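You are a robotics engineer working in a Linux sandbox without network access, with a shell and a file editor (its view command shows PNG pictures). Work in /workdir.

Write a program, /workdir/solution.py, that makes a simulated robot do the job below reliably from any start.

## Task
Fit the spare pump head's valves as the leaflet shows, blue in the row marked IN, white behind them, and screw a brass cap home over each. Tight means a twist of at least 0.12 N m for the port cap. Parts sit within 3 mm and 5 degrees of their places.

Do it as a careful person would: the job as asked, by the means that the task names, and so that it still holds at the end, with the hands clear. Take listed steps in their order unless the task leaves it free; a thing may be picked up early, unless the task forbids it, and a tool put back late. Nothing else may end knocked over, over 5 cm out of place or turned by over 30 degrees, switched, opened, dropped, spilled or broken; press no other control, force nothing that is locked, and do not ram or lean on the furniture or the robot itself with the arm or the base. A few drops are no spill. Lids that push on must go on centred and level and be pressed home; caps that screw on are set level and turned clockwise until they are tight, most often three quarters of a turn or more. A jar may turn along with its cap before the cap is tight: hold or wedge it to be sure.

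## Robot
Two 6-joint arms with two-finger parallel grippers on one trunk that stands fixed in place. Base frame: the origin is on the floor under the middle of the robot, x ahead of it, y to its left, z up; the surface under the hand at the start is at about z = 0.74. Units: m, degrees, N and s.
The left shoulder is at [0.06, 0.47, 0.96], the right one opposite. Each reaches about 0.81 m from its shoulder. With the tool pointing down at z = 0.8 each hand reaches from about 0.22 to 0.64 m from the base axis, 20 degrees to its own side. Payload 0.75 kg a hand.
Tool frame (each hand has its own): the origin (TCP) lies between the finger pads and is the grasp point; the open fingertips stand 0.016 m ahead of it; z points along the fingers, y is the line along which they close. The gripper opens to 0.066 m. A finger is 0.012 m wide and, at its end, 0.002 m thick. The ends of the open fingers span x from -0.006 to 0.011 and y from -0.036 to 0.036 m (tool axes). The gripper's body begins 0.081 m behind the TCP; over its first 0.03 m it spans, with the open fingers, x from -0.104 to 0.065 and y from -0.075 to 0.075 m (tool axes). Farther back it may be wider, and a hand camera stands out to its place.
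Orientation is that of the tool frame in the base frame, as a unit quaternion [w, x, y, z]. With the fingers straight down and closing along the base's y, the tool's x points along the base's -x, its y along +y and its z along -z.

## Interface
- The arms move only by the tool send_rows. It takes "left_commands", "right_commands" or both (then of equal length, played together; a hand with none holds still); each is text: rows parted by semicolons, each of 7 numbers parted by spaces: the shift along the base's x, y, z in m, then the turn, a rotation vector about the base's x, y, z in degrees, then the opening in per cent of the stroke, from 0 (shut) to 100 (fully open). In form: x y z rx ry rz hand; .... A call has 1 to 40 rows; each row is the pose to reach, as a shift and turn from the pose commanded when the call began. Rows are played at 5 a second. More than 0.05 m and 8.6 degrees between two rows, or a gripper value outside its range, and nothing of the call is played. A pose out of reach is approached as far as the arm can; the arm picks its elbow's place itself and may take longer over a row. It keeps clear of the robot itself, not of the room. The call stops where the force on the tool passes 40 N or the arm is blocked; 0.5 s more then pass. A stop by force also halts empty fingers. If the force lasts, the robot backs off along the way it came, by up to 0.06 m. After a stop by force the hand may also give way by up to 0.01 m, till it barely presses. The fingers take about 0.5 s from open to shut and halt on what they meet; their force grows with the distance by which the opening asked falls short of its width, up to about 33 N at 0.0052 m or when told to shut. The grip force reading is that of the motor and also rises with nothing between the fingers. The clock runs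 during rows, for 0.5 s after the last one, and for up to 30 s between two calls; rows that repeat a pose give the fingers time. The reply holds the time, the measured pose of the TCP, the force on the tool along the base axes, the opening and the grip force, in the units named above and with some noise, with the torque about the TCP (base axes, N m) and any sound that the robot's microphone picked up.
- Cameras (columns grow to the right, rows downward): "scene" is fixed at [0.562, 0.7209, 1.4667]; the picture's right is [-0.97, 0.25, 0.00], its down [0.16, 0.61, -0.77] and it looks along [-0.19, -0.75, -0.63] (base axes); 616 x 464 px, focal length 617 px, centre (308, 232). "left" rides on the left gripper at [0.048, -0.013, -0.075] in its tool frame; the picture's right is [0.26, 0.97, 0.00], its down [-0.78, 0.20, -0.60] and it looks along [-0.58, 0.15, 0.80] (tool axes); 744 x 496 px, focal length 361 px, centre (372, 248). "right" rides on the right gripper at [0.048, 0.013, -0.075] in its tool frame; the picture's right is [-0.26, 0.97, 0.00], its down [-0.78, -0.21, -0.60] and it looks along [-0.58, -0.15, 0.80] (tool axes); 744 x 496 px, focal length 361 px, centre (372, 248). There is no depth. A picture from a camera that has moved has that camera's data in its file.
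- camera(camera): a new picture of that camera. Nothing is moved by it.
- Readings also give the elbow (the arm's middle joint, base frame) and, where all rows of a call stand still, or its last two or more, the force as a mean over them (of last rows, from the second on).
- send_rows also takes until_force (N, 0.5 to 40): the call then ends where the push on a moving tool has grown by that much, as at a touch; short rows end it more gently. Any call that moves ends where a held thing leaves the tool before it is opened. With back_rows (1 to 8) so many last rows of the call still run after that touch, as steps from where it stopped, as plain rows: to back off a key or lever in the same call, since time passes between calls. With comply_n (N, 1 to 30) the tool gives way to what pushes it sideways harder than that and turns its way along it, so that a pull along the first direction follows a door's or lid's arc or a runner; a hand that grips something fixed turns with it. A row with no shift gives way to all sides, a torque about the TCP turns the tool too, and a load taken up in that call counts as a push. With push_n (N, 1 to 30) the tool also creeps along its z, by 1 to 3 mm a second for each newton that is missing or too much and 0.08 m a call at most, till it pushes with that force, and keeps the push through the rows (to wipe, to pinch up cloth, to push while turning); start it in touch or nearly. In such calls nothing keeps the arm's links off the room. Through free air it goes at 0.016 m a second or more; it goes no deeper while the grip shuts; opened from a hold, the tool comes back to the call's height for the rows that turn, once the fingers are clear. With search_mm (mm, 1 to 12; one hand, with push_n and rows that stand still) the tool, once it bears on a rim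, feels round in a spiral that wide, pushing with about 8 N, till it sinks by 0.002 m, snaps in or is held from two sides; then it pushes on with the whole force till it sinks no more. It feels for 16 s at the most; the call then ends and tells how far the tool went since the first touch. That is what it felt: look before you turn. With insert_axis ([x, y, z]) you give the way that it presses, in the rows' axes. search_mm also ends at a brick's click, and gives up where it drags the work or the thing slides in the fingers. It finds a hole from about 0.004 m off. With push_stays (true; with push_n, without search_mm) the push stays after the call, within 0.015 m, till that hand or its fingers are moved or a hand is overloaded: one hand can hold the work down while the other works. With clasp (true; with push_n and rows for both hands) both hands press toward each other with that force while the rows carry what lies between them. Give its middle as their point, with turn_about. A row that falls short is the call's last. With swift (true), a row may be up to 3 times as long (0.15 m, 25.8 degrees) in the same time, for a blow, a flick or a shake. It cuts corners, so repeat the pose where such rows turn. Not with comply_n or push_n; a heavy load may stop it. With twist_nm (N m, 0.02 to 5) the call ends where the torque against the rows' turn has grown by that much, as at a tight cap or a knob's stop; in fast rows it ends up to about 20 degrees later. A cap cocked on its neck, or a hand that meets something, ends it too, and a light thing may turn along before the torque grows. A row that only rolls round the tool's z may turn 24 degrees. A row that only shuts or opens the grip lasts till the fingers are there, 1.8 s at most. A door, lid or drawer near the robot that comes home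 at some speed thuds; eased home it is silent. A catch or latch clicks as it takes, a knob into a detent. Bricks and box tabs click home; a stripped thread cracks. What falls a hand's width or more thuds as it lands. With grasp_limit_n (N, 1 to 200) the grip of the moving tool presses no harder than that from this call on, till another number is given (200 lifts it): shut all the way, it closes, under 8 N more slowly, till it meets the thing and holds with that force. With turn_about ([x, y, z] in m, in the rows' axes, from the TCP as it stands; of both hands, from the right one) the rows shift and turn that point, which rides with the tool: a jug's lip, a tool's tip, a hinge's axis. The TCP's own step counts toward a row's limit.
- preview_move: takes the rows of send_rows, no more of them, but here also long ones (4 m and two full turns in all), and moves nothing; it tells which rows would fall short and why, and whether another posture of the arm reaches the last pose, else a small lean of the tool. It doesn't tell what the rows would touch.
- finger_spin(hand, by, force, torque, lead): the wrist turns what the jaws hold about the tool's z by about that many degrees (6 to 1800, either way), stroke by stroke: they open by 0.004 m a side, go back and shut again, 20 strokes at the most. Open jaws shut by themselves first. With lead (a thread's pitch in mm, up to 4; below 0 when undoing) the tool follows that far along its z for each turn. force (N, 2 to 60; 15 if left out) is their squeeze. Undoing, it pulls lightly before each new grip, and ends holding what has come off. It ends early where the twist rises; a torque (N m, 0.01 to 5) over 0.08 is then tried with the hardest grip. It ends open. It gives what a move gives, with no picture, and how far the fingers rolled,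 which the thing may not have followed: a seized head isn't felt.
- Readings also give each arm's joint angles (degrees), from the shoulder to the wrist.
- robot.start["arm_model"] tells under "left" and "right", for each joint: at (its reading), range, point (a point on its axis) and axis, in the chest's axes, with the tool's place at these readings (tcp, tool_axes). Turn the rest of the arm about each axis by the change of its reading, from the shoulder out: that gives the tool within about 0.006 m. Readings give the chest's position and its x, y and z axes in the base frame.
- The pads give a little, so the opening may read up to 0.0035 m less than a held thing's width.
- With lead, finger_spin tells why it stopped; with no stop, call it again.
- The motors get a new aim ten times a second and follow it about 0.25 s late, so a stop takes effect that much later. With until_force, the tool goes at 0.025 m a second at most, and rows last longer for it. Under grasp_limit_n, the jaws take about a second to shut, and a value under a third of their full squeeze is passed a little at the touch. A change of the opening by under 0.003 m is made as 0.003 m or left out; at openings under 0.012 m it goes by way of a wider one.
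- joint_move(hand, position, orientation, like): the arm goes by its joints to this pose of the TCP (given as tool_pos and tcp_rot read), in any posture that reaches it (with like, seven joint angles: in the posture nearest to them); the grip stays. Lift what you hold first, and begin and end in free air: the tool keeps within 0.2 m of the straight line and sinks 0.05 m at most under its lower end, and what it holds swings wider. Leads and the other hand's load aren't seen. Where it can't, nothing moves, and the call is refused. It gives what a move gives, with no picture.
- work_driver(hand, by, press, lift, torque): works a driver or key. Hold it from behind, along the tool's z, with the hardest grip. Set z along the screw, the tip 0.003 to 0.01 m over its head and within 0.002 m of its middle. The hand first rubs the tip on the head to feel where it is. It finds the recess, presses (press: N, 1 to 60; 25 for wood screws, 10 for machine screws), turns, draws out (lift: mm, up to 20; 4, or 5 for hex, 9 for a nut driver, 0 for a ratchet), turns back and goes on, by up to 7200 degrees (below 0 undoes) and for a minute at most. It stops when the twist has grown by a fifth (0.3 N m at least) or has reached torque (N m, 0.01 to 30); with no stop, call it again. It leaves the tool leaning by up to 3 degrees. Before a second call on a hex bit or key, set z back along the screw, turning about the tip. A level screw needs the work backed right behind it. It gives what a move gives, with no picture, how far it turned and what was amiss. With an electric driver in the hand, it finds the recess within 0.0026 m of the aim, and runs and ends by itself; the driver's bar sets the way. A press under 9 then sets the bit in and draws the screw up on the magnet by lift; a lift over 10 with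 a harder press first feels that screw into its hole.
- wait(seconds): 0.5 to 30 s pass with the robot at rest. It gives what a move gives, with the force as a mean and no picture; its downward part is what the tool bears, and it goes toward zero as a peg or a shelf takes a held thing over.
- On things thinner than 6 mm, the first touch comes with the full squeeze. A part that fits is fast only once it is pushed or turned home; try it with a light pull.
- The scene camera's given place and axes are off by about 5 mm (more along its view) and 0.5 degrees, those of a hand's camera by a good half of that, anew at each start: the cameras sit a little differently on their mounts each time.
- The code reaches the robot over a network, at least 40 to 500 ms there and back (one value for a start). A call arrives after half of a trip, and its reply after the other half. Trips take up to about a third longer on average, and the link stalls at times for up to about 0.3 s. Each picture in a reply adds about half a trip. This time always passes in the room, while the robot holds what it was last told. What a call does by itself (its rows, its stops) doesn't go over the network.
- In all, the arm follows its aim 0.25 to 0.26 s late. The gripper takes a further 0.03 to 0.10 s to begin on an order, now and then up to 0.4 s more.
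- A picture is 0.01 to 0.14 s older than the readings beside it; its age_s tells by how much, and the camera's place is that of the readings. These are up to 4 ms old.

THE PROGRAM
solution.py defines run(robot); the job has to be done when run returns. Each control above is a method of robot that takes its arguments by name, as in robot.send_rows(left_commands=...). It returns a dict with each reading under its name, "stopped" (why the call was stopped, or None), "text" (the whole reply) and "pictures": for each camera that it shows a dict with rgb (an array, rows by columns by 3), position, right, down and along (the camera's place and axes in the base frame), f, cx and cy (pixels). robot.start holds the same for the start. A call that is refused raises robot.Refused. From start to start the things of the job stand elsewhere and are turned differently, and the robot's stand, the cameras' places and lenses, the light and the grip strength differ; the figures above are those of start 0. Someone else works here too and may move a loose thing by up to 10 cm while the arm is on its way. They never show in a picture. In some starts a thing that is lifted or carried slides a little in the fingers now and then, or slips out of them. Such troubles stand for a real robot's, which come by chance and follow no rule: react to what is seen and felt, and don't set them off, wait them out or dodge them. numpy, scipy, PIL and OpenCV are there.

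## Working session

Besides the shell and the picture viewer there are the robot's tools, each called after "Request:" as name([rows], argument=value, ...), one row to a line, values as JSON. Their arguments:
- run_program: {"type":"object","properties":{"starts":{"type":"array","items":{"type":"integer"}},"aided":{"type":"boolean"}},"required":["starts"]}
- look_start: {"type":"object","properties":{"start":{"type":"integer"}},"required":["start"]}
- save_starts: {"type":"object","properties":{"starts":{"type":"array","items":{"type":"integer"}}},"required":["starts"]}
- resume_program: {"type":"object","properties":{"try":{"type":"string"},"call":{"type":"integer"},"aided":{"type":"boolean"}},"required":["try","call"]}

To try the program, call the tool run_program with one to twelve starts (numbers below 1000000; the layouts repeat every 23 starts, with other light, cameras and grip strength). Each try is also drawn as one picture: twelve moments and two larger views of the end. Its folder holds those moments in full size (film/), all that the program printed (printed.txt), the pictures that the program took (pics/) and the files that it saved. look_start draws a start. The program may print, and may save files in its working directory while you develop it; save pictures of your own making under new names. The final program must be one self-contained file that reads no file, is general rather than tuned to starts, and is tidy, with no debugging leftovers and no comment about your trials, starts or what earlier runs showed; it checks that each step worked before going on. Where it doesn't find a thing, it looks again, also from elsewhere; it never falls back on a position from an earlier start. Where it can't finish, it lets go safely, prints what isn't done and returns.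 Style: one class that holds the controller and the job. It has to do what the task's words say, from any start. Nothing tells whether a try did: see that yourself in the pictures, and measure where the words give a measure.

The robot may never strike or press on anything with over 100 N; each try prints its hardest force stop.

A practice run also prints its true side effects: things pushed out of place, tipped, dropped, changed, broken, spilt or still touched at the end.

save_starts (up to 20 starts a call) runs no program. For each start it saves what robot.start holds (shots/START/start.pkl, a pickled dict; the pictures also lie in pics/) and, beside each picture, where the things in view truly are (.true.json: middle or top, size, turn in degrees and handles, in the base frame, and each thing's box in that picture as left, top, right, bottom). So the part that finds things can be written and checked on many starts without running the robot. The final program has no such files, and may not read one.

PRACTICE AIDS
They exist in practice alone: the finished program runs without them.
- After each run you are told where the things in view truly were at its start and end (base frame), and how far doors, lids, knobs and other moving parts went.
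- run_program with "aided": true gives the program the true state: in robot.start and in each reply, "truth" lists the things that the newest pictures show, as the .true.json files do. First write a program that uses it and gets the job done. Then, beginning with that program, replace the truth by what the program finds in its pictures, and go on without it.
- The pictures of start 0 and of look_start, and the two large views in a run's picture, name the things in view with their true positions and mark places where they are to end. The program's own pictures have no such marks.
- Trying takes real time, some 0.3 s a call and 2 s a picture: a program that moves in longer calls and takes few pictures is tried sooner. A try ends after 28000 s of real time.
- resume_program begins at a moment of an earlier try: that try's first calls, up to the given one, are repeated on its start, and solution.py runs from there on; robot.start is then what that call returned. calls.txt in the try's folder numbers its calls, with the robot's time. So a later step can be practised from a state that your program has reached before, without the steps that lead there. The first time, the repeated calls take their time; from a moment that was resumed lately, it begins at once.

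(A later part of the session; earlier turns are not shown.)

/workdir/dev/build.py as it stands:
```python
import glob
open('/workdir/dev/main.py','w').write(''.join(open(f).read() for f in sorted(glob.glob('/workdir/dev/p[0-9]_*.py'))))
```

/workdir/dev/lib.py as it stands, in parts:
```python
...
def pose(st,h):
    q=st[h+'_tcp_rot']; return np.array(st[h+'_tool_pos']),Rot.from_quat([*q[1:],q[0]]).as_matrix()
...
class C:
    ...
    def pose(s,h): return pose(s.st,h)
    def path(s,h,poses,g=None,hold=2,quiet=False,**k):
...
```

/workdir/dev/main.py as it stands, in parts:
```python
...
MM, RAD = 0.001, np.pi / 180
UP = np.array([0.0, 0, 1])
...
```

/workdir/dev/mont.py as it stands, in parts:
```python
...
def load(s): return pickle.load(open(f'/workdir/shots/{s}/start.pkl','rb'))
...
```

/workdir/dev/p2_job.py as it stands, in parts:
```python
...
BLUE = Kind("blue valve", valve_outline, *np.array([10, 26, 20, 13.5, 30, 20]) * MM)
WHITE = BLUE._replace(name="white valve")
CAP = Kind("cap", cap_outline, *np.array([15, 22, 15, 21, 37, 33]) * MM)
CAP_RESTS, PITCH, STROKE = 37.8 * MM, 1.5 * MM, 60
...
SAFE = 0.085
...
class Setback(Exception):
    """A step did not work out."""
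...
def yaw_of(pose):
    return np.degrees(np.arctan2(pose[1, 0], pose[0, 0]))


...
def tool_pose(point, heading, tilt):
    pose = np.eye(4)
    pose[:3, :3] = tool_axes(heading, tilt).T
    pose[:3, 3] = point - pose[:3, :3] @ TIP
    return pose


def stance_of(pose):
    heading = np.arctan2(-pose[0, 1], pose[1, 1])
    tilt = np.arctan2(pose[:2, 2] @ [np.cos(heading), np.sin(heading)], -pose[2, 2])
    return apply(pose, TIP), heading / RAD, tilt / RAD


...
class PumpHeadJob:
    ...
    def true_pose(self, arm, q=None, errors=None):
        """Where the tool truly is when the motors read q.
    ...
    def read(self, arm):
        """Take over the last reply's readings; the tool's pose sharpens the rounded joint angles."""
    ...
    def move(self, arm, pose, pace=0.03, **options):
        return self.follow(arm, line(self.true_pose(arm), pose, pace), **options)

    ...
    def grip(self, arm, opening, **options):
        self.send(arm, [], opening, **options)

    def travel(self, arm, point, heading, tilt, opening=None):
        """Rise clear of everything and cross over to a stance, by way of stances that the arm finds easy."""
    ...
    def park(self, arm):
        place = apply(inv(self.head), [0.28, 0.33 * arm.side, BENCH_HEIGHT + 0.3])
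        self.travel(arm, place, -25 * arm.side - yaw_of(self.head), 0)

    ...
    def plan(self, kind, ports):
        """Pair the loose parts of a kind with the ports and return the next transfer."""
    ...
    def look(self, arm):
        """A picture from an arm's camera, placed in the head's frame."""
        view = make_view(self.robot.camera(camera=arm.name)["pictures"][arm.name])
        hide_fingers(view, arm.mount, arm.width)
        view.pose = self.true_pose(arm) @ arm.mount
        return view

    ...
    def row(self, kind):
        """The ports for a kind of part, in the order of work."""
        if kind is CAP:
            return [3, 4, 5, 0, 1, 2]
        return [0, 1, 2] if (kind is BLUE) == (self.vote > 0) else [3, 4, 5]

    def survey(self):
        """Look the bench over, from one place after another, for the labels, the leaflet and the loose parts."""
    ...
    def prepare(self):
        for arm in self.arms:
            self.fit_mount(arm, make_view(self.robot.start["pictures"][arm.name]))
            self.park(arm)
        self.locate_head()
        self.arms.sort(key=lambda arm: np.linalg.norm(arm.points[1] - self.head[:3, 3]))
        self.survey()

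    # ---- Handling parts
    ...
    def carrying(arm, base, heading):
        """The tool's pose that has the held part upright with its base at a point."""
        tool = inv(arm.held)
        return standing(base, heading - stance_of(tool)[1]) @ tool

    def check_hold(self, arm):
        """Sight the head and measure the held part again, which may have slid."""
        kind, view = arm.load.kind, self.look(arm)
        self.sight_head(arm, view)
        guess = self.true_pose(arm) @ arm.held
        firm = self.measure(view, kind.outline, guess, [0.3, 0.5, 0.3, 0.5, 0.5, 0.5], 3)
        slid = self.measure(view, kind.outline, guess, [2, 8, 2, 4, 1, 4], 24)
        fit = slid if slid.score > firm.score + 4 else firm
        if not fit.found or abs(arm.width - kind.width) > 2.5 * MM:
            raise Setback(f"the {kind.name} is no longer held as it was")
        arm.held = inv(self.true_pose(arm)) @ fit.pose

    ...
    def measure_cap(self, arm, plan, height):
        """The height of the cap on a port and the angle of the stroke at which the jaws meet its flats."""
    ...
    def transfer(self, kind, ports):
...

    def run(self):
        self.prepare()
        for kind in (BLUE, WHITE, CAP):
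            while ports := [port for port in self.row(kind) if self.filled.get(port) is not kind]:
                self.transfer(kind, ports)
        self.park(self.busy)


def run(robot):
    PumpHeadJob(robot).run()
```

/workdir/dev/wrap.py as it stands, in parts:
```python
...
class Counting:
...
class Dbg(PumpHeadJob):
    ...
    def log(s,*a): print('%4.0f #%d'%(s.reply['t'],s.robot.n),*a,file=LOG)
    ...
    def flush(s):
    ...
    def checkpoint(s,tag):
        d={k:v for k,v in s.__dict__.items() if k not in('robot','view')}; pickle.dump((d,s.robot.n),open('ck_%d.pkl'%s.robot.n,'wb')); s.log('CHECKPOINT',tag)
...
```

View /workdir/view/a.png

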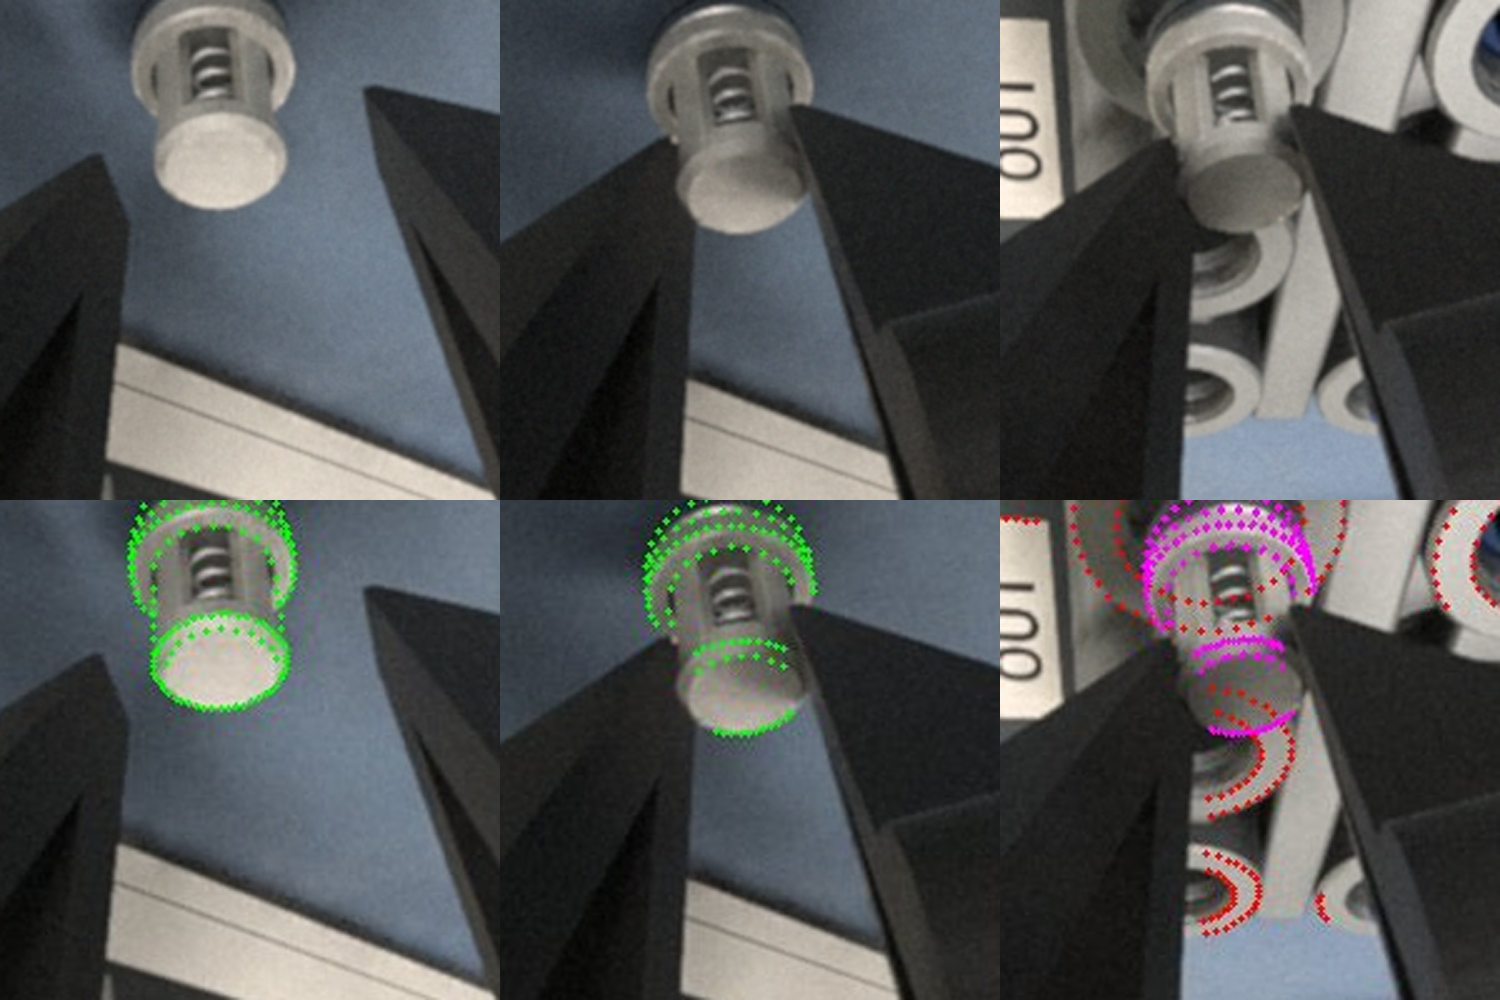

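```bash
cd /workdir; grep -n "CHECKPOINT\|PLAN" runs/018_start18/log.txt | cut -c1-150; awk '/CHECKPOINT cap\[4, 5, 0/{p=1} /CHECKPOINT cap\[5, 0/{p=0} p' runs/018_start18/log.txt | grep -v "miss\|look" | cut -c1-170
```

```text
77:  30 #13 CHECKPOINT blue valve[0, 1, 2]
78:  30 #13 PLAN right blue valve [-149.1 -33.7] port 2 tilt 18.0 pick 205 place 180 cost 0.03
115:  57 #29 CHECKPOINT blue valve[0, 1]
116:  57 #29 PLAN right blue valve [-39.3 -124.8] port 1 tilt 18.0 pick 218 place 197 cost 0.02
157:  79 #45 CHECKPOINT blue valve[0]
158:  79 #45 PLAN right blue valve [-175.6 10.3] port 0 tilt 18.0 pick 201 place 209 cost 0.00
192:  98 #59 CHECKPOINT white valve[3, 4, 5]
193:  98 #59 PLAN right white valve [101.3 100.4] port 4 tilt 21.0 pick 138 place 167 cost 0.12
225: 118 #73 CHECKPOINT white valve[3, 5]
226: 118 #73 PLAN right white valve [168.7 60.4] port 3 tilt 18.0 pick 145 place 159 cost 0.09
258: 138 #87 CHECKPOINT white valve[5]
259: 138 #87 PLAN right white valve [122.4 -107.5] port 5 tilt 12.0 pick 239 place 210 cost 0.04
297: 160 #102 CHECKPOINT cap[3, 4, 5, 0, 1, 2]
298: 160 #102 PLAN right cap [-58.2 -200.7] port 3 tilt 21.0 pick 243 place 189 cost 0.05
416: 308 #169 CHECKPOINT cap[4, 5, 0, 1, 2]
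417: 308 #169 PLAN right cap [166.8 -139.4] port 4 tilt 15.0 pick 271 place 207 cost 0.05
526: 457 #231 CHECKPOINT cap[5, 0, 1, 2]
527: 457 #231 PLAN right cap [11.0 -112.4] port 5 tilt 12.0 pick 236 place 205 cost 0.04
638: 600 #294 CHECKPOINT cap[0, 1, 2]
639: 600 #294 PLAN right cap [-162.6 -128.6] port 0 tilt 30.0 pick 217 place 274 cost 0.25
755: 759 #358 CHECKPOINT cap[1, 2]
756: 759 #358 PLAN right cap [71.1 -168.8] port 1 tilt 18.0 pick 254 place 192 cost 0.03
864: 901 #419 CHECKPOINT cap[2]
865: 901 #419 PLAN right cap [5.3 -170.7] port 2 tilt 15.0 pick 230 place 220 cost 0.04
 308 #169 CHECKPOINT cap[4, 5, 0, 1, 2]
 308 #169 PLAN right cap [166.8 -139.4] port 4 tilt 15.0 pick 271 place 207 cost 0.05
 313 #170    r  11 tip [164.9 -119.9 84.2] h-88.4 t14.8 w37.4 F [-5.2 -6.4 1.2] Tz -0.04
 313 #171   sight False 0.00 0 [0.0 0.0 0.0 0.0 0.0 0.0]
 313 #171   fit cap_o True 0.73 132 [166.7 -141.6 -1.0] yaw 31.3 lean 0.3 moved [-0.2 0.1 2.0 -1.2 -1.9 -0.1]
 316 #172    r  4 tip [167.5 -142.0 17.0] h-88.1 t15.0 w37.4 F [-3.4 -6.2 3.1] Tz 0.07
 316 #173   sight False 0.00 0 [0.0 0.0 0.0 0.0 0.0 0.0]
 316 #173   fit cap_o True 0.77 137 [167.1 -140.8 0.8] yaw 31.4 lean 0.1 moved [-0.1 0.0 0.1 0.8 0.4 1.8]
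 317 #174    r  1 tip [166.5 -141.3 15.4] h-88.3 t14.9 w37.4 F [5.9 6.5 -4.5] Tz 0.07
 318 #175    r  0 tip [166.9 -141.3 15.6] h-88.4 t15.0 w21.3 F [3.3 4.8 0.6] Tz 0.09
 318 #176   sight False 0.00 0 [0.0 0.0 0.0 0.0 0.0 0.0]
 318 #176   fit cap_o True 0.75 86 [166.8 -141.0 1.2] yaw -87.7 lean 0.0 moved [0.0 0.0 0.8 0.2 -0.3 0.4]
 322 #177    r  13 tip [1.7 23.6 69.0] h-123.3 t14.9 w21.3 F [1.3 1.7 2.6] Tz 0.06
 322 #178   sight True 0.71 322 [0.1 0.1 -0.1 0.1 0.4 -0.1]
 322 #178   fit cap_o True 0.74 86 [1.9 24.4 54.6] yaw -122.7 lean 0.2 moved [0.0 -0.1 -0.0 -0.0 -0.0 0.2]
 322 #178   fit cap_o True 0.74 86 [2.1 24.5 54.8] yaw -122.8 lean 0.2 moved [0.4 -0.1 -0.1 -0.2 0.1 0.4]
 324 #179    r  1 tip [1.0 24.3 63.4] h-123.2 t14.9 w21.3 F [-7.5 -2.2 1.0] Tz 0.07
 325 #180    r  1 tip [0.6 24.6 62.5] h-123.3 t14.9 w21.3 F [-7.9 -2.7 1.4] Tz 0.1
 327 #181    r  5 tip [-0.5 24.6 51.3] h-123.2 t15.1 w21.3 F [-0.6 -0.9 9.0] Tz 0.07
 329 #182    r  8 tip [-0.5 25.0 51.0] h176.7 t15.1 w21.3 F [-11.7 -6.6 7.4] Tz 0.02
 333 #183    r  8 tip [-0.1 25.0 52.3] h-123.4 t15.1 w37.2 F [-8.6 -2.1 1.8] Tz -0.02
 333 #184   sight True 0.76 273 [-0.0 -0.1 -0.0 0.4 0.4 0.3]
 333 #184   fit visib True 0.79 137 [0.1 25.0 37.2] yaw -123.4 lean 0.4 moved [-0.0 -0.4 -0.1 -0.0 0.1 -0.6]
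 336 #185    r  8 tip [0.7 25.0 52.6] h176.8 t14.9 w21.0 F [-11.6 -5.9 5.3] Tz 0.06
 340 #186    r  8 tip [-0.5 25.2 51.7] h-123.5 t15.2 w37.0 F [-9.2 -3.4 1.5] Tz -0.03
 343 #187    r  8 tip [0.1 24.9 51.8] h176.6 t14.9 w21.0 F [-10.1 -5.2 2.4] Tz 0.03
 347 #188    r  8 tip [-0.6 25.1 51.3] h-123.5 t14.9 w37.0 F [-8.7 -2.9 1.3] Tz -0.01
 350 #189    r  8 tip [-0.2 25.2 51.2] h176.7 t15.0 w21.1 F [-9.3 -4.4 2.1] Tz 0.04
 354 #190    r  8 tip [0.5 25.0 52.0] h-123.7 t15.0 w37.1 F [-8.7 -1.7 0.7] Tz -0.02
 356 #191    r  8 tip [0.3 24.9 51.2] h176.5 t15.1 w21.1 F [-9.1 -4.7 3.8] Tz 0.05
 360 #192    r  8 tip [-0.2 25.4 50.8] h-123.6 t15.0 w37.0 F [-8.3 -2.7 1.2] Tz -0.04
 360 #193   sight True 0.75 267 [0.0 0.0 -0.0 0.2 -0.4 0.0]
 360 #193   fit visib True 0.81 137 [-0.0 25.1 36.2] yaw -123.7 lean 0.4 moved [-0.2 -0.3 -0.4 -0.0 -0.1 -0.0]
 365 #194    r  8 tip [-0.1 24.7 51.0] h176.7 t15.1 w21.1 F [-9.5 -5.9 3.8] Tz 0.06
 368 #195    r  8 tip [-0.0 25.2 50.5] h-123.4 t15.1 w37.1 F [-9.5 -2.5 2.5] Tz -0.06
 371 #196    r  8 tip [0.4 24.6 50.3] h177.1 t14.9 w21.1 F [-10.5 -5.5 2.7] Tz 0.01
 375 #197    r  8 tip [-0.6 24.6 50.3] h-123.2 t14.9 w37.1 F [-4.6 -1.6 1.5] Tz 0.04
 378 #198    r  8 tip [-0.6 24.5 50.4] h177.0 t15.1 w21.1 F [-7.9 -4.8 1.4] Tz 0.04
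 381 #199    r  8 tip [-0.1 24.7 50.8] h-123.3 t15.2 w37.1 F [-7.0 -1.9 1.6] Tz -0.03
 384 #200    r  8 tip [-0.1 24.7 50.6] h176.8 t15.0 w21.0 F [-10.6 -5.0 2.9] Tz 0.06
 388 #201    r  8 tip [-0.2 25.1 49.9] h-123.4 t15.0 w37.0 F [-7.1 -1.5 1.9] Tz -0.06
 388 #202   sight True 0.74 265 [0.0 0.0 0.1 -0.2 -0.1 -0.1]
 388 #202   fit visib True 0.80 137 [-0.0 25.1 34.9] yaw -123.7 lean 0.1 moved [-0.0 -0.1 -0.3 -0.1 -0.0 -0.2]
 392 #203    r  8 tip [-0.3 24.7 49.7] h176.6 t15.3 w21.1 F [-8.8 -4.7 1.8] Tz 0.04
 395 #204    r  8 tip [-0.1 25.1 49.8] h-123.5 t15.0 w37.1 F [-8.5 -3.0 0.8] Tz -0.04
 398 #205    r  8 tip [-0.1 25.0 49.7] h177.0 t15.0 w21.1 F [-9.5 -4.6 4.8] Tz 0.09
 402 #206    r  8 tip [0.1 25.2 49.1] h-123.4 t15.0 w37.1 F [-8.3 -2.2 1.5] Tz 0.0
 405 #207    r  8 tip [0.4 24.7 49.0] h176.9 t14.9 w21.1 F [-12.0 -6.4 4.7] Tz 0.07
 408 #208    r  8 tip [0.2 25.6 49.3] h-123.5 t14.9 w37.1 F [-8.7 -2.7 2.3] Tz -0.03
 411 #209    r  8 tip [0.4 24.9 49.1] h176.7 t15.1 w21.0 F [-9.7 -5.6 3.4] Tz 0.05
 415 #210    r  8 tip [0.2 25.1 48.6] h-123.7 t15.0 w37.0 F [-8.4 -2.2 0.3] Tz -0.04
 415 #211   sight True 0.74 265 [-0.0 -0.0 -0.1 -0.1 0.1 0.1]
 415 #211   fit visib True 0.81 137 [-0.0 25.0 34.0] yaw -124.0 lean 0.2 moved [-0.1 -0.2 -0.6 -0.0 -0.0 0.1]
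 419 #212    r  8 tip [0.0 24.7 48.9] h176.6 t15.0 w21.1 F [-9.8 -6.4 3.5] Tz 0.03
 422 #213    r  8 tip [-0.1 25.5 48.4] h-123.4 t15.0 w37.1 F [-8.4 -3.1 1.3] Tz 0.0
 425 #214    r  8 tip [0.6 24.8 48.2] h176.7 t14.9 w21.1 F [-9.8 -5.1 1.9] Tz 0.07
 429 #215    r  8 tip [-0.1 25.0 48.7] h-123.4 t15.0 w37.1 F [-8.0 -2.8 1.5] Tz -0.05
 431 #216    r  3 tip [-0.4 24.6 48.7] h-143.5 t15.2 w21.1 F [6.3 2.4 -0.5] Tz 0.08
 432 #217    r  3 tip [-0.4 24.8 48.8] h-163.3 t15.3 w21.1 F [-9.7 -5.9 2.7] Tz 0.03
 434 #218    r  3 tip [-0.5 24.9 48.8] h176.8 t15.3 w21.1 F [-9.3 -5.4 3.2] Tz 0.06
 437 #219    r  8 tip [-0.1 25.4 47.9] h-123.3 t15.1 w37.1 F [-7.9 -2.7 0.4] Tz -0.02
 439 #220    r  3 tip [0.2 25.1 47.6] h-143.2 t14.9 w21.3 F [7.1 3.2 -2.7] Tz 0.07
 440 #221    r  3 tip [0.3 25.1 47.6] h-163.3 t15.1 w21.3 F [-8.6 -5.7 3.0] Tz 0.02
 442 #222    r  3 tip [0.3 24.8 47.4] h177.1 t14.9 w21.3 F [-9.7 -5.1 2.0] Tz 0.08
 445 #223    r  8 tip [-0.0 25.5 48.2] h-123.6 t15.0 w37.2 F [-9.0 -3.0 0.9] Tz -0.04
 445 #224   sight True 0.75 261 [0.0 0.0 0.0 0.1 0.2 -0.2]
 445 #224   fit visib True 0.84 137 [0.0 25.0 33.1] yaw -123.9 lean 0.2 moved [0.0 -0.2 -0.6 -0.0 0.0 0.0]
 448 #225    r  3 tip [-0.0 24.8 48.1] h-143.1 t15.2 w21.0 F [6.1 1.3 -0.6] Tz 0.07
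 450 #226    r  3 tip [0.1 24.9 48.0] h-162.9 t15.1 w21.0 F [-10.1 -5.6 5.2] Tz 0.09
 451 #227    r  3 tip [0.1 24.9 48.0] h177.5 t15.0 w21.1 F [-9.9 -6.1 3.7] Tz 0.21
 454 #228    r  8 tip [-0.5 24.9 47.8] h-123.5 t15.0 w37.1 F [-9.0 -3.2 1.0] Tz -0.01
 456 #229    r  3 tip [0.4 24.9 48.0] h-125.4 t14.8 w21.6 F [-5.1 -3.0 -4.6] Tz 0.08 STOP stopped in row 4 (right hand): the torque grew by the amount asked; the commande
 457 #230    r  1 tip [0.9 25.4 45.0] h-123.6 t14.6 w37.2 F [-8.7 -3.5 1.8] Tz 0.01
 457 #231   sight True 0.74 266 [0.0 -0.0 0.0 -0.0 -0.1 -0.4]
 457 #231   fit visib True 0.84 137 [0.0 25.0 32.8] yaw -123.6 lean 0.2 moved [-0.1 -0.2 -0.2 -0.0 -0.0 -0.2]
```

```bash
cd /workdir; L=runs/018_start18/log.txt; for e in 416 638 755 864 2000; do head -$((e-1)) $L | grep -v "miss\|look\|sight" | tail -9 | cut -c1-140; echo; done; sed -n 77,114p $L | grep -v "look" | cut -c1-150
```

```text
 296 #161    r  8 tip [-47.5 25.0 47.7] h-140.8 t21.0 w37.1 F [-9.3 -2.8 1.3] Tz -0.02
 296 #162   fit visib True 0.81 137 [-48.1 24.7 32.6] yaw -140.5 lean 0.3 moved [0.0 0.3 0.3 0.2 0.2 -0.4]
 299 #163    r  3 tip [-47.6 24.9 47.4] h-160.7 t21.0 w21.1 F [-9.9 -4.3 3.4] Tz 0.01
 300 #164    r  3 tip [-47.6 24.9 47.5] h179.2 t21.0 w21.1 F [-11.6 -6.2 2.2] Tz 0.11
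 302 #165    r  3 tip [-47.7 25.0 47.7] h160.0 t21.3 w21.1 F [-11.5 -6.8 4.3] Tz 0.28
 305 #166    r  8 tip [-48.0 24.5 48.0] h-140.8 t21.1 w37.1 F [-9.6 -1.8 2.1] Tz -0.05
 307 #167    r  3 tip [-48.7 24.2 48.4] h-145.3 t21.2 w21.6 F [-2.2 0.0 -0.9] Tz 0.08 STOP stopped in row 4 (right hand): the torque grew by
 308 #168    r  1 tip [-46.5 25.8 45.3] h-141.4 t20.4 w37.4 F [-9.2 -2.4 1.4] Tz -0.01
 308 #169   fit visib True 0.81 130 [-48.1 24.7 32.3] yaw -142.3 lean 0.4 moved [0.3 0.3 -1.5 0.3 0.2 -0.7]

 589 #286    r  8 tip [48.8 24.5 48.0] h-125.5 t12.1 w37.1 F [-7.5 -2.6 0.6] Tz -0.02
 589 #287   fit visib True 0.80 136 [47.9 25.0 33.0] yaw -125.6 lean 0.3 moved [-0.2 -0.2 -0.1 0.1 -0.1 -0.0]
 592 #288    r  3 tip [48.1 24.9 48.1] h-145.4 t12.2 w21.0 F [6.6 3.1 -2.0] Tz 0.05
 593 #289    r  3 tip [48.2 25.1 47.8] h-165.4 t12.0 w21.0 F [-7.5 -5.6 1.6] Tz 0.09
 594 #290    r  3 tip [48.1 25.1 47.8] h175.7 t12.0 w21.0 F [-7.6 -5.8 1.4] Tz 0.23
 597 #291    r  8 tip [48.3 24.9 48.3] h-125.4 t12.0 w37.0 F [-8.2 -3.2 1.6] Tz -0.02
 599 #292    r  3 tip [48.1 24.7 48.2] h-129.2 t12.0 w21.4 F [-2.3 -0.1 -8.2] Tz 0.08 STOP stopped in row 4 (right hand): the torque grew by
 600 #293    r  1 tip [48.7 25.7 46.2] h-125.5 t11.8 w37.2 F [-8.4 -3.8 1.2] Tz -0.05
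 600 #294   fit visib True 0.83 130 [47.9 24.9 32.7] yaw -127.0 lean 0.2 moved [0.2 -0.1 -1.5 0.1 -0.1 -0.3]

 748 #350    r  8 tip [-48.0 -25.1 48.0] h-55.9 t29.9 w37.2 F [-13.2 -3.7 1.4] Tz -0.14
 748 #351   fit visib True 0.85 138 [-47.9 -25.1 32.9] yaw -55.8 lean 0.4 moved [-0.4 -0.3 0.1 0.2 -0.0 -0.1]
 750 #352    r  3 tip [-47.9 -25.0 47.3] h-75.7 t29.9 w21.1 F [11.0 3.8 -1.2] Tz 0.23
 752 #353    r  3 tip [-47.8 -25.2 47.2] h-95.6 t29.9 w21.1 F [9.1 1.5 -2.0] Tz 0.29
 753 #354    r  3 tip [-47.8 -25.4 47.2] h-115.0 t30.2 w21.1 F [8.2 2.1 -3.6] Tz 0.35
 756 #355    r  8 tip [-47.8 -25.3 47.9] h-55.8 t30.0 w37.2 F [-13.0 -4.9 2.6] Tz -0.14
 758 #356    r  3 tip [-48.0 -24.4 47.6] h-60.1 t29.7 w21.6 F [-10.3 -1.8 -4.6] Tz -0.12 STOP stopped in row 4 (right hand): the torque grew
 759 #357    r  1 tip [-46.6 -25.3 45.6] h-55.5 t30.4 w37.4 F [-13.2 -5.3 1.6] Tz -0.16
 759 #358   fit visib True 0.84 131 [-47.9 -25.3 32.7] yaw -56.7 lean 0.4 moved [-0.4 -0.2 -0.8 0.3 -0.1 -0.3]

 890 #411    r  8 tip [-0.7 -24.5 48.5] h-138.1 t18.1 w37.0 F [-7.6 -3.4 1.3] Tz 0.02
 890 #412   fit visib True 0.82 137 [0.0 -25.0 33.0] yaw -138.4 lean 0.5 moved [0.2 0.4 -0.3 -0.0 0.0 -0.0]
 892 #413    r  3 tip [-0.4 -25.3 48.9] h-157.9 t18.2 w21.0 F [-7.9 -5.2 3.4] Tz -0.01
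 894 #414    r  3 tip [-0.5 -25.2 48.7] h-177.8 t18.2 w21.0 F [-7.3 -5.1 1.9] Tz 0.14
 895 #415    r  3 tip [-0.5 -25.0 48.8] h162.7 t18.3 w21.0 F [-8.7 -6.7 3.8] Tz 0.25
 898 #416    r  8 tip [0.1 -25.3 48.4] h-138.3 t18.1 w37.0 F [-7.4 -3.5 1.6] Tz -0.08
 900 #417    r  3 tip [-0.9 -26.2 48.0] h-139.6 t18.2 w21.6 F [-0.2 -0.9 -2.7] Tz 0.02 STOP stopped in row 4 (right hand): the torque grew b
 901 #418    r  1 tip [2.6 -23.8 47.1] h-138.0 t17.3 w37.5 F [0.9 0.1 -4.5] Tz -0.01
 901 #419   fit visib True 0.80 138 [0.0 -25.0 32.7] yaw -137.3 lean 0.4 moved [0.1 0.4 0.8 -0.0 -0.0 -0.3]

1035 #475   fit visib True 0.85 137 [48.0 -25.2 32.9] yaw -110.6 lean 0.2 moved [0.0 -0.2 -0.7 0.2 0.1 -0.2]
1038 #476    r  3 tip [47.8 -25.5 48.3] h-129.6 t15.4 w21.0 F [6.7 5.3 -0.9] Tz 0.09
1039 #477    r  3 tip [47.3 -25.4 48.4] h-149.8 t15.4 w21.1 F [0.0 0.4 -1.5] Tz 0.09
1040 #478    r  3 tip [47.1 -25.5 48.3] h-169.1 t15.3 w21.0 F [-7.1 -5.9 3.3] Tz 0.27
1043 #479    r  8 tip [47.9 -24.7 47.9] h-109.9 t14.8 w37.0 F [-7.2 -3.8 1.2] Tz 0.0
1045 #480    r  3 tip [48.5 -24.7 48.3] h-112.0 t14.8 w21.4 F [-4.0 -2.3 -5.9] Tz 0.03 STOP stopped in row 4 (right hand): the torque grew b
1046 #481    r  1 tip [48.6 -25.0 46.0] h-109.7 t14.9 w37.2 F [-8.0 -3.6 2.1] Tz -0.06
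1046 #482   fit visib True 0.84 137 [48.1 -25.1 32.7] yaw -109.8 lean 0.2 moved [-0.0 -0.2 0.1 0.1 0.2 -0.3]
1050 #483    r  12 tip [193.9 91.7 299.3] h-155.0 t0.2 w37.2 F [0.2 0.4 -4.7] Tz 0.04

  30 #13 CHECKPOINT blue valve[0, 1, 2]
  30 #13 PLAN right blue valve [-149.1 -33.7] port 2 tilt 18.0 pick 205 place 180 cost 0.03
  39 #14    r  14 tip [-127.5 -23.5 83.7] h-154.7 t17.6 w30.0 F [-13.5 -5.2 -0.4] Tz 0.01
  39 #14         miss [0.2 0.4 -0.0 2.4 1.0 -1.3] q [24.0 44.0 65.0 4.0 53.0 -3.0]
  39 #15   sight False 0.00 0 [0.0 0.0 0.0 0.0 0.0 0.0]
  39 #15   fit valve True 0.79 152 [-150.0 -35.5 -2.1] yaw -0.0 lean 0.2 moved [-0.0 0.2 0.0 -0.8 -1.9 -1.7]
  39 #15   fit cap_o False 0.33 157 [-263.7 -89.9 -2.0] yaw -4.3 lean 0.1 moved [-0.0 0.1 -4.3 13.8 5.6 -2.0]
  42 #16    r  4 tip [-151.3 -35.9 21.9] h-154.6 t17.9 w30.0 F [-5.1 -2.1 1.9] Tz 0.04
  42 #16         miss [0.1 0.1 -0.1 -1.3 -0.4 1.0] q [24.0 55.0 57.0 4.0 50.0 -3.0]
  42 #17   sight False 0.00 0 [0.0 0.0 0.0 0.0 0.0 0.0]
  42 #17   fit valve True 0.73 150 [-149.5 -35.3 -2.4] yaw -0.0 lean 0.4 moved [0.3 -0.2 0.0 0.5 0.3 -0.3]
  43 #18    r  1 tip [-150.3 -36.5 19.3] h-154.5 t18.0 w30.0 F [12.3 6.0 -4.5] Tz -0.01
  43 #18         miss [-0.3 -0.0 -0.0 -0.8 -1.2 1.8] q [24.0 55.0 58.0 4.0 49.0 -3.0]
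  44 #19    r  1 tip [-147.2 -35.3 16.1] h-154.4 t17.5 w30.0 F [16.1 6.5 -4.4] Tz 0.02
  44 #19         miss [-0.1 0.5 -0.2 2.2 -0.2 -1.5] q [24.0 55.0 58.0 4.0 49.0 -3.0]
  45 #20    r  1 tip [-149.2 -34.8 17.9] h-154.6 t17.9 w30.0 F [-0.7 0.3 -4.6] Tz 0.03
  45 #20         miss [0.0 0.1 0.0 0.3 0.4 0.3] q [24.0 55.0 58.0 4.0 49.0 -3.0]
  46 #21    r  0 tip [-151.8 -35.5 20.6] h-154.7 t18.4 w13.4 F [6.4 2.4 0.1] Tz 0.02
  46 #22   sight False 0.00 0 [0.0 0.0 0.0 0.0 0.0 0.0]
  46 #22   fit valve True 0.75 105 [-153.2 -36.0 -0.4] yaw -154.6 lean 0.1 moved [0.0 0.1 0.0 3.6 -0.9 1.9]
  50 #23    r  11 tip [50.7 -22.9 70.4] h179.9 t18.2 w13.4 F [2.3 0.4 3.0] Tz -0.06
  50 #23         miss [0.2 0.2 0.2 0.7 1.8 -0.6] q [39.0 22.0 110.0 -17.0 36.0 53.0]
  50 #24   sight True 0.63 266 [-0.0 0.0 -0.3 0.4 1.8 -0.9]
  50 #24   fit valve True 0.72 106 [49.8 -20.9 48.4] yaw 179.8 lean 0.2 moved [0.0 0.0 0.0 -0.1 0.1 -0.1]
  50 #24   fit valve True 0.72 106 [49.8 -21.0 48.3] yaw 179.8 lean 0.3 moved [0.1 0.1 -0.0 -0.1 0.1 -0.1]
  51 #25    r  1 tip [49.5 -24.4 64.5] h179.9 t18.4 w13.4 F [-6.1 -5.6 3.0] Tz -0.02
  51 #25         miss [0.1 0.1 0.2 -0.4 0.3 0.4] q [39.0 23.0 110.0 -18.0 35.0 54.0]
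  53 #26    r  5 tip [49.9 -25.1 43.9] h-179.9 t18.5 w13.4 F [3.8 1.9 4.1] Tz -0.05
  55 #27    r  0 tip [50.0 -24.8 43.7] h-179.9 t18.5 w18.5 F [-2.0 -2.3 -0.5] Tz 0.07
  57 #28    r  3 tip [60.3 -25.9 84.7] h-179.6 t18.2 w18.5 F [7.0 5.2 -2.7] Tz 0.11
  57 #28         miss [-0.4 -0.2 -0.1 -0.8 -0.8 -0.3] q [40.0 19.0 111.0 -16.0 38.0 53.0]
  57 #29   sight True 0.74 311 [-0.0 0.1 0.1 0.4 -0.3 0.3]
  57 #29   fit visib True 0.72 87 [48.2 -24.8 19.7] yaw -0.0 lean 0.2 moved [0.0 -0.2 0.0 0.2 0.2 -0.3]
```

```bash
cd /workdir; cat dev/truth.py; python3 - <<'E'
import json,glob
for f in ['shots/4/pics/000_scene.true.json']:
    d=json.load(open(f))
    for t in (d if isinstance(d,list) else d['things']): print({k:v for k,v in t.items() if k!='box'})
E
cat runs/018_start4/printed.txt; grep -v "miss\|look" runs/018_start4/log.txt | tail -12 | cut -c1-160
```

```text
import json,glob
def things(s):
    out={}
    for f in glob.glob(f'/workdir/shots/{s}/pics/*.true.json'):
        for t in json.load(open(f))['things']:
            out[(t['name'],tuple(t.get('centre',t.get('top',[]))))]=t
    return list(out.values())
if __name__=='__main__':
  names={}
  for s in range(40):
    T=things(s)
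    for t in T: names.setdefault(t['name'],[]).append((s,t))
    if s<26:
      print(s,end=' ')
      for n in ['inlet valve','outlet valve','port cap']:
        print(n[:3],' '.join('%d,%d'%(t['centre'][0]*1000,t['centre'][1]*1000) for t in T if t['name']==n),end=' | ')
      print()
  for n,v in names.items():
    print(n,len(v),v[0])
  for n in names:
    if 'leaf' in n or 'pump' in n or 'nozzle' in n:
        print(n)
        for s,t in names[n]: print(s,t['centre'],t.get('size'),t.get('yaw'),t.get('tilt'),t.get('foot_top_z'))
{'name': 'inlet valve', 'centre': [0.406, 0.248, 0.753], 'size': [0.02, 0.02, 0.026], 'yaw': -151.0, 'tilt': 0, 'foot_top_z': [0.74, 0.766]}
{'name': 'inlet valve', 'centre': [0.517, 0.246, 0.753], 'size': [0.02, 0.02, 0.026], 'yaw': -119.0, 'tilt': 0, 'foot_top_z': [0.74, 0.766]}
{'name': 'inlet valve', 'centre': [0.531, 0.194, 0.753], 'size': [0.02, 0.02, 0.026], 'yaw': -89.0, 'tilt': 0, 'foot_top_z': [0.74, 0.766]}
{'name': 'outlet valve', 'centre': [0.3, 0.03, 0.753], 'size': [0.02, 0.02, 0.026], 'yaw': -167.0, 'tilt': 0, 'foot_top_z': [0.74, 0.766]}
{'name': 'outlet valve', 'centre': [0.341, -0.007, 0.753], 'size': [0.02, 0.02, 0.026], 'yaw': -111.0, 'tilt': 0, 'foot_top_z': [0.74, 0.766]}
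{'name': 'outlet valve', 'centre': [0.369, -0.038, 0.753], 'size': [0.02, 0.02, 0.026], 'yaw': -60.0, 'tilt': 0, 'foot_top_z': [0.74, 0.766]}
{'name': 'port cap', 'centre': [0.47, 0.288, 0.751], 'size': [0.03, 0.03, 0.022], 'yaw': -140.0, 'tilt': 0, 'foot_top_z': [0.74, 0.762]}
{'name': 'port cap', 'centre': [0.342, 0.227, 0.751], 'size': [0.03, 0.03, 0.022], 'yaw': -50.0, 'tilt': 0, 'foot_top_z': [0.74, 0.762]}
{'name': 'port cap', 'centre': [0.412, 0.173, 0.751], 'size': [0.03, 0.03, 0.022], 'yaw': -147.0, 'tilt': 0, 'foot_top_z': [0.74, 0.762]}
{'name': 'port cap', 'centre': [0.328, 0.155, 0.751], 'size': [0.03, 0.03, 0.022], 'yaw': -164.0, 'tilt': 0, 'foot_top_z': [0.74, 0.762]}
{'name': 'port cap', 'centre': [0.3, 0.101, 0.751], 'size': [0.03, 0.03, 0.022], 'yaw': -135.0, 'tilt': 0, 'foot_top_z': [0.74, 0.762]}
{'name': 'port cap', 'centre': [0.236, 0.044, 0.751], 'size': [0.03, 0.03, 0.022], 'yaw': -122.0, 'tilt': 0, 'foot_top_z': [0.74, 0.762]}
{'name': 'leaflet', 'centre': [0.662, -0.043, 0.873], 'size': [0.42, 0.193, 0.265], 'yaw': -136.0, 'tilt': 0, 'foot_top_z': [0.74, 1.005]}
{'name': 'brown mailer right front ear', 'centre': [0.594, 0.491, 0.741], 'handles': [[0.585, 0.476, 0.741]], 'moves': 'turns', 'axis': [-0.71, 0.71, 0.0], 'pivot': [0.609, 0.509, 0.741], 'now': -0.0, 'shut_open': [90.0, 0.0]}
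{'name': 'brown mailer right inner wall', 'centre': [0.595, 0.376, 0.741], 'handles': [[0.578, 0.359, 0.741]], 'moves': 'turns', 'axis': [-0.71, 0.71, 0.0], 'pivot': [0.616, 0.398, 0.741], 'now': -0.0, 'shut_open': [90.0, 0.0]}
{'name': 'brown mailer right wall top', 'centre': [0.619, 0.4, 0.741], 'moves': 'turns', 'axis': [-0.71, 0.71, 0.0], 'pivot': [0.621, 0.402, 0.741], 'now': -0.0, 'shut_open': [90.0, 0.0]}
SETBACK a blue valve is no longer where it was
real 92 filled 1 tight 0
  44 #27 PLAN left blue valve [-90.8 -177.4] port 2 tilt 18.0 pick 151 place 97 cost 0.04
  48 #28    l  10 tip [-72.5 -186.5 83.7] h150.8 t18.2 w30.4 F [5.2 -5.5 -4.0] Tz -0.06
  48 #29   sight False 0.00 0 [0.0 0.0 0.0 0.0 0.0 0.0]
  48 #29   fit valve True 0.66 155 [-90.3 -177.8 -0.6] yaw 0.0 lean 0.2 moved [0.0 0.2 0.0 0.6 -0.4 -0.6]
  48 #29   fit valve False 0.03 113 [-99.4 -299.5 0.1] yaw 0.0 lean 0.0 moved [0.0 -0.0 0.0 -0.4 -3.0 0.1]
  48 #29   fit valve False 0.24 157 [-351.3 -57.8 1.8] yaw 0.0 lean 0.1 moved [-0.0 -0.1 -0.0 -12.3 1.7 1.8]
  48 #29   fit valve False 0.28 136 [-253.4 -50.2 0.4] yaw -0.0 lean 0.0 moved [0.0 -0.0 0.0 -1.4 3.3 0.4]
  48 #29   fit valve False 0.21 157 [-358.2 8.5 2.4] yaw 0.0 lean 0.1 moved [-0.0 -0.1 -0.0 -11.7 9.5 2.4]
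  51 #30    l  4 tip [-89.5 -176.8 23.3] h151.0 t18.0 w30.4 F [-4.9 2.7 3.4] Tz 0.1
  51 #31   sight False 0.00 0 [0.0 0.0 0.0 0.0 0.0 0.0]
  51 #31   fit valve False 0.03 150 [-90.4 -179.2 -0.6] yaw 0.0 lean 0.0 moved [-0.0 -0.0 0.0 -0.1 -1.4 -0.0]
  51 #31 SETBACK a blue valve is no longer where it was
```

View /workdir/runs/018_start4/film.png

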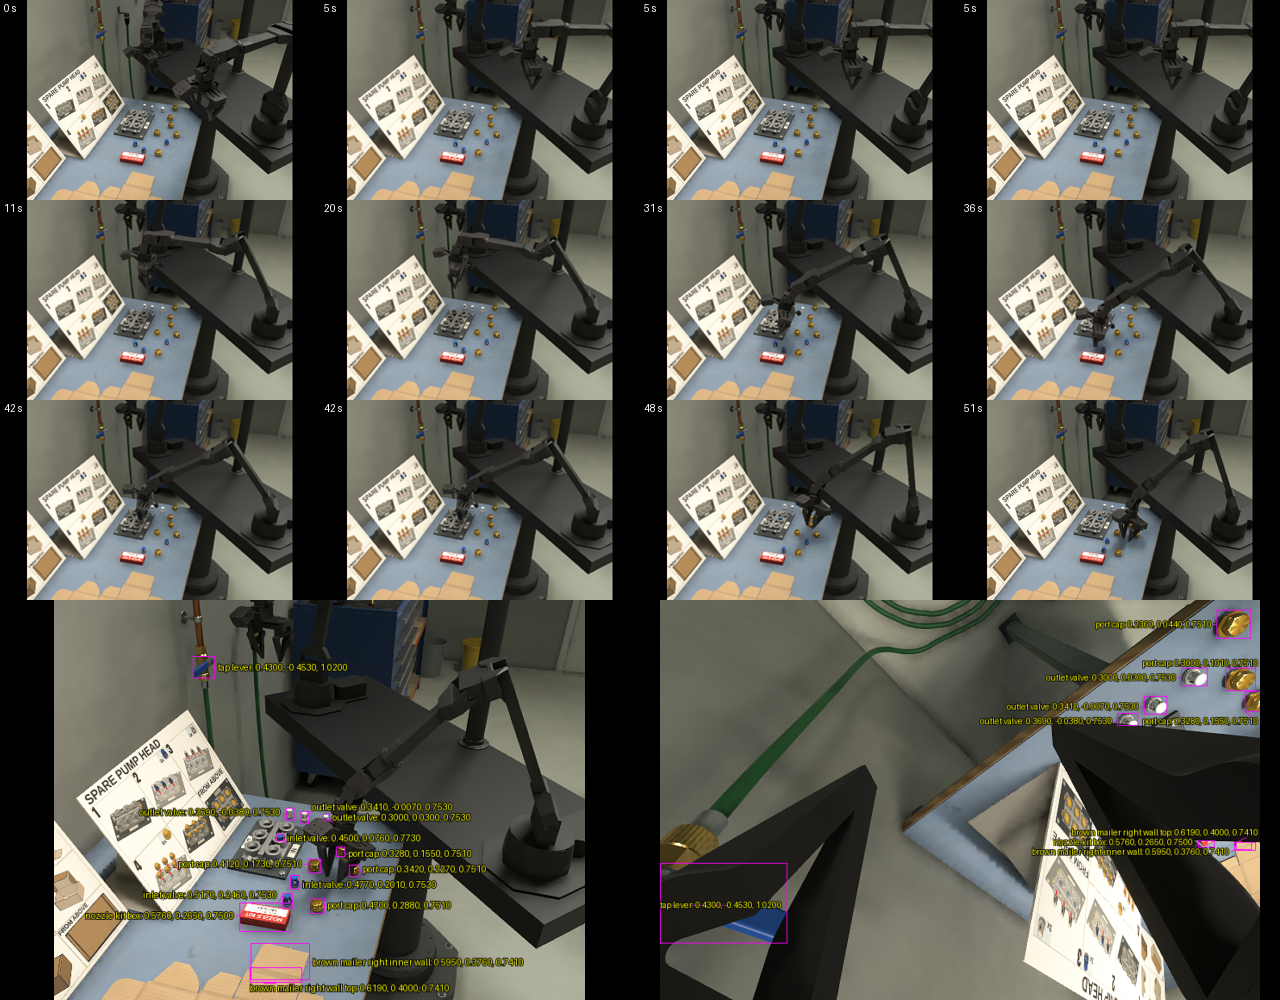

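```bash
cd /workdir; python3 - <<'E'
import re
p='dev/p2_job.py'; s=open(p).read()
s=s.replace('''        if not fit.found or abs(arm.width - kind.width) > 2.5 * MM:
            raise Setback(f"the {kind.name} is no longer held as it was")''','''        if fit.share < 0.3 or abs(arm.width - kind.width) > 2.5 * MM:
            raise Setback(f"the {kind.name} is no longer held as it was")''')
old=s[s.index('    def run(self):'):s.index('def run(robot):')]
new='''    def put_back(self, arm):
        """Stand the held part on the bench where it came from."""
        place, heading = arm.load.pose[:3, 3], yaw_of(arm.load.pose)
        self.travel(arm, *stance_of(self.carrying(arm, place + 10 * MM * UP, heading)))
        self.move(arm, self.carrying(arm, place - 1 * MM * UP, heading), 0.003, touching=True)

    def let_go(self, arm):
        """Empty the hand without dropping anything, and draw it back."""
        self.grip(arm, arm.opening)
        if arm.load is not None and arm.width > 5 * MM:
            self.put_back(arm)
        arm.load = None
        if arm.opening < arm.width - 1 * MM:
            self.grip(arm, arm.width + 6 * MM)
        point, heading, tilt = stance_of(self.true_pose(arm))
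        self.move(arm, tool_pose(np.r_[point[:2], max(point[2], SAFE)], heading, tilt), touching=True)

    def work(self):
        self.survey()
        for kind in (BLUE, WHITE):
            while ports := [port for port in self.row(kind) if port not in self.filled]:
                self.transfer(kind, ports)
        while ports := [port for port in self.row(CAP) if self.filled[port] is not CAP]:
            self.transfer(CAP, ports)

    def run(self):
        self.prepare()
        for _ in range(4):
            try:
                self.work()
                break
            except (Setback, self.robot.Refused) as trouble:
                print(f"Setback: {trouble}.")
                self.let_go(self.busy)
        self.park(self.busy)


'''
s=s.replace(old,new)
s=s.replace('''self.head[:3, 3]))
        self.survey()
''','''self.head[:3, 3]))
''')
open(p,'w').write(s)
E
python3 dev/build.py
cat > solution.py <<'E'
import sys; sys.path.insert(0,'/workdir/dev')
from wrap import *
class Quick(Dbg):
    def screw(s,plan):
        s.grip(plan.arm,CAP.opening); s.measure_cap(plan.arm,plan,CAP_RESTS)
    def let_go(s,arm):
        s.log('SETBACK',sys.exc_info()[1]); s.look(arm); super().let_go(arm); s.checkpoint('after setback')
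def run(robot):
    j=Quick(Counting(robot)); t0=time.time()
    try: j.run()
    except Setback as e: print('SETBACK',e); j.log('SETBACK',e)
    finally: j.flush()
    print('real %.0f'%(time.time()-t0),'filled',len(j.filled),'caps',sum(k is CAP for k in j.filled.values()))
E
df -h /workdir | tail -1; du -sh runs
```

```text
/dev/vda        252G  2.5G   79G   3% /
833M	runs
```

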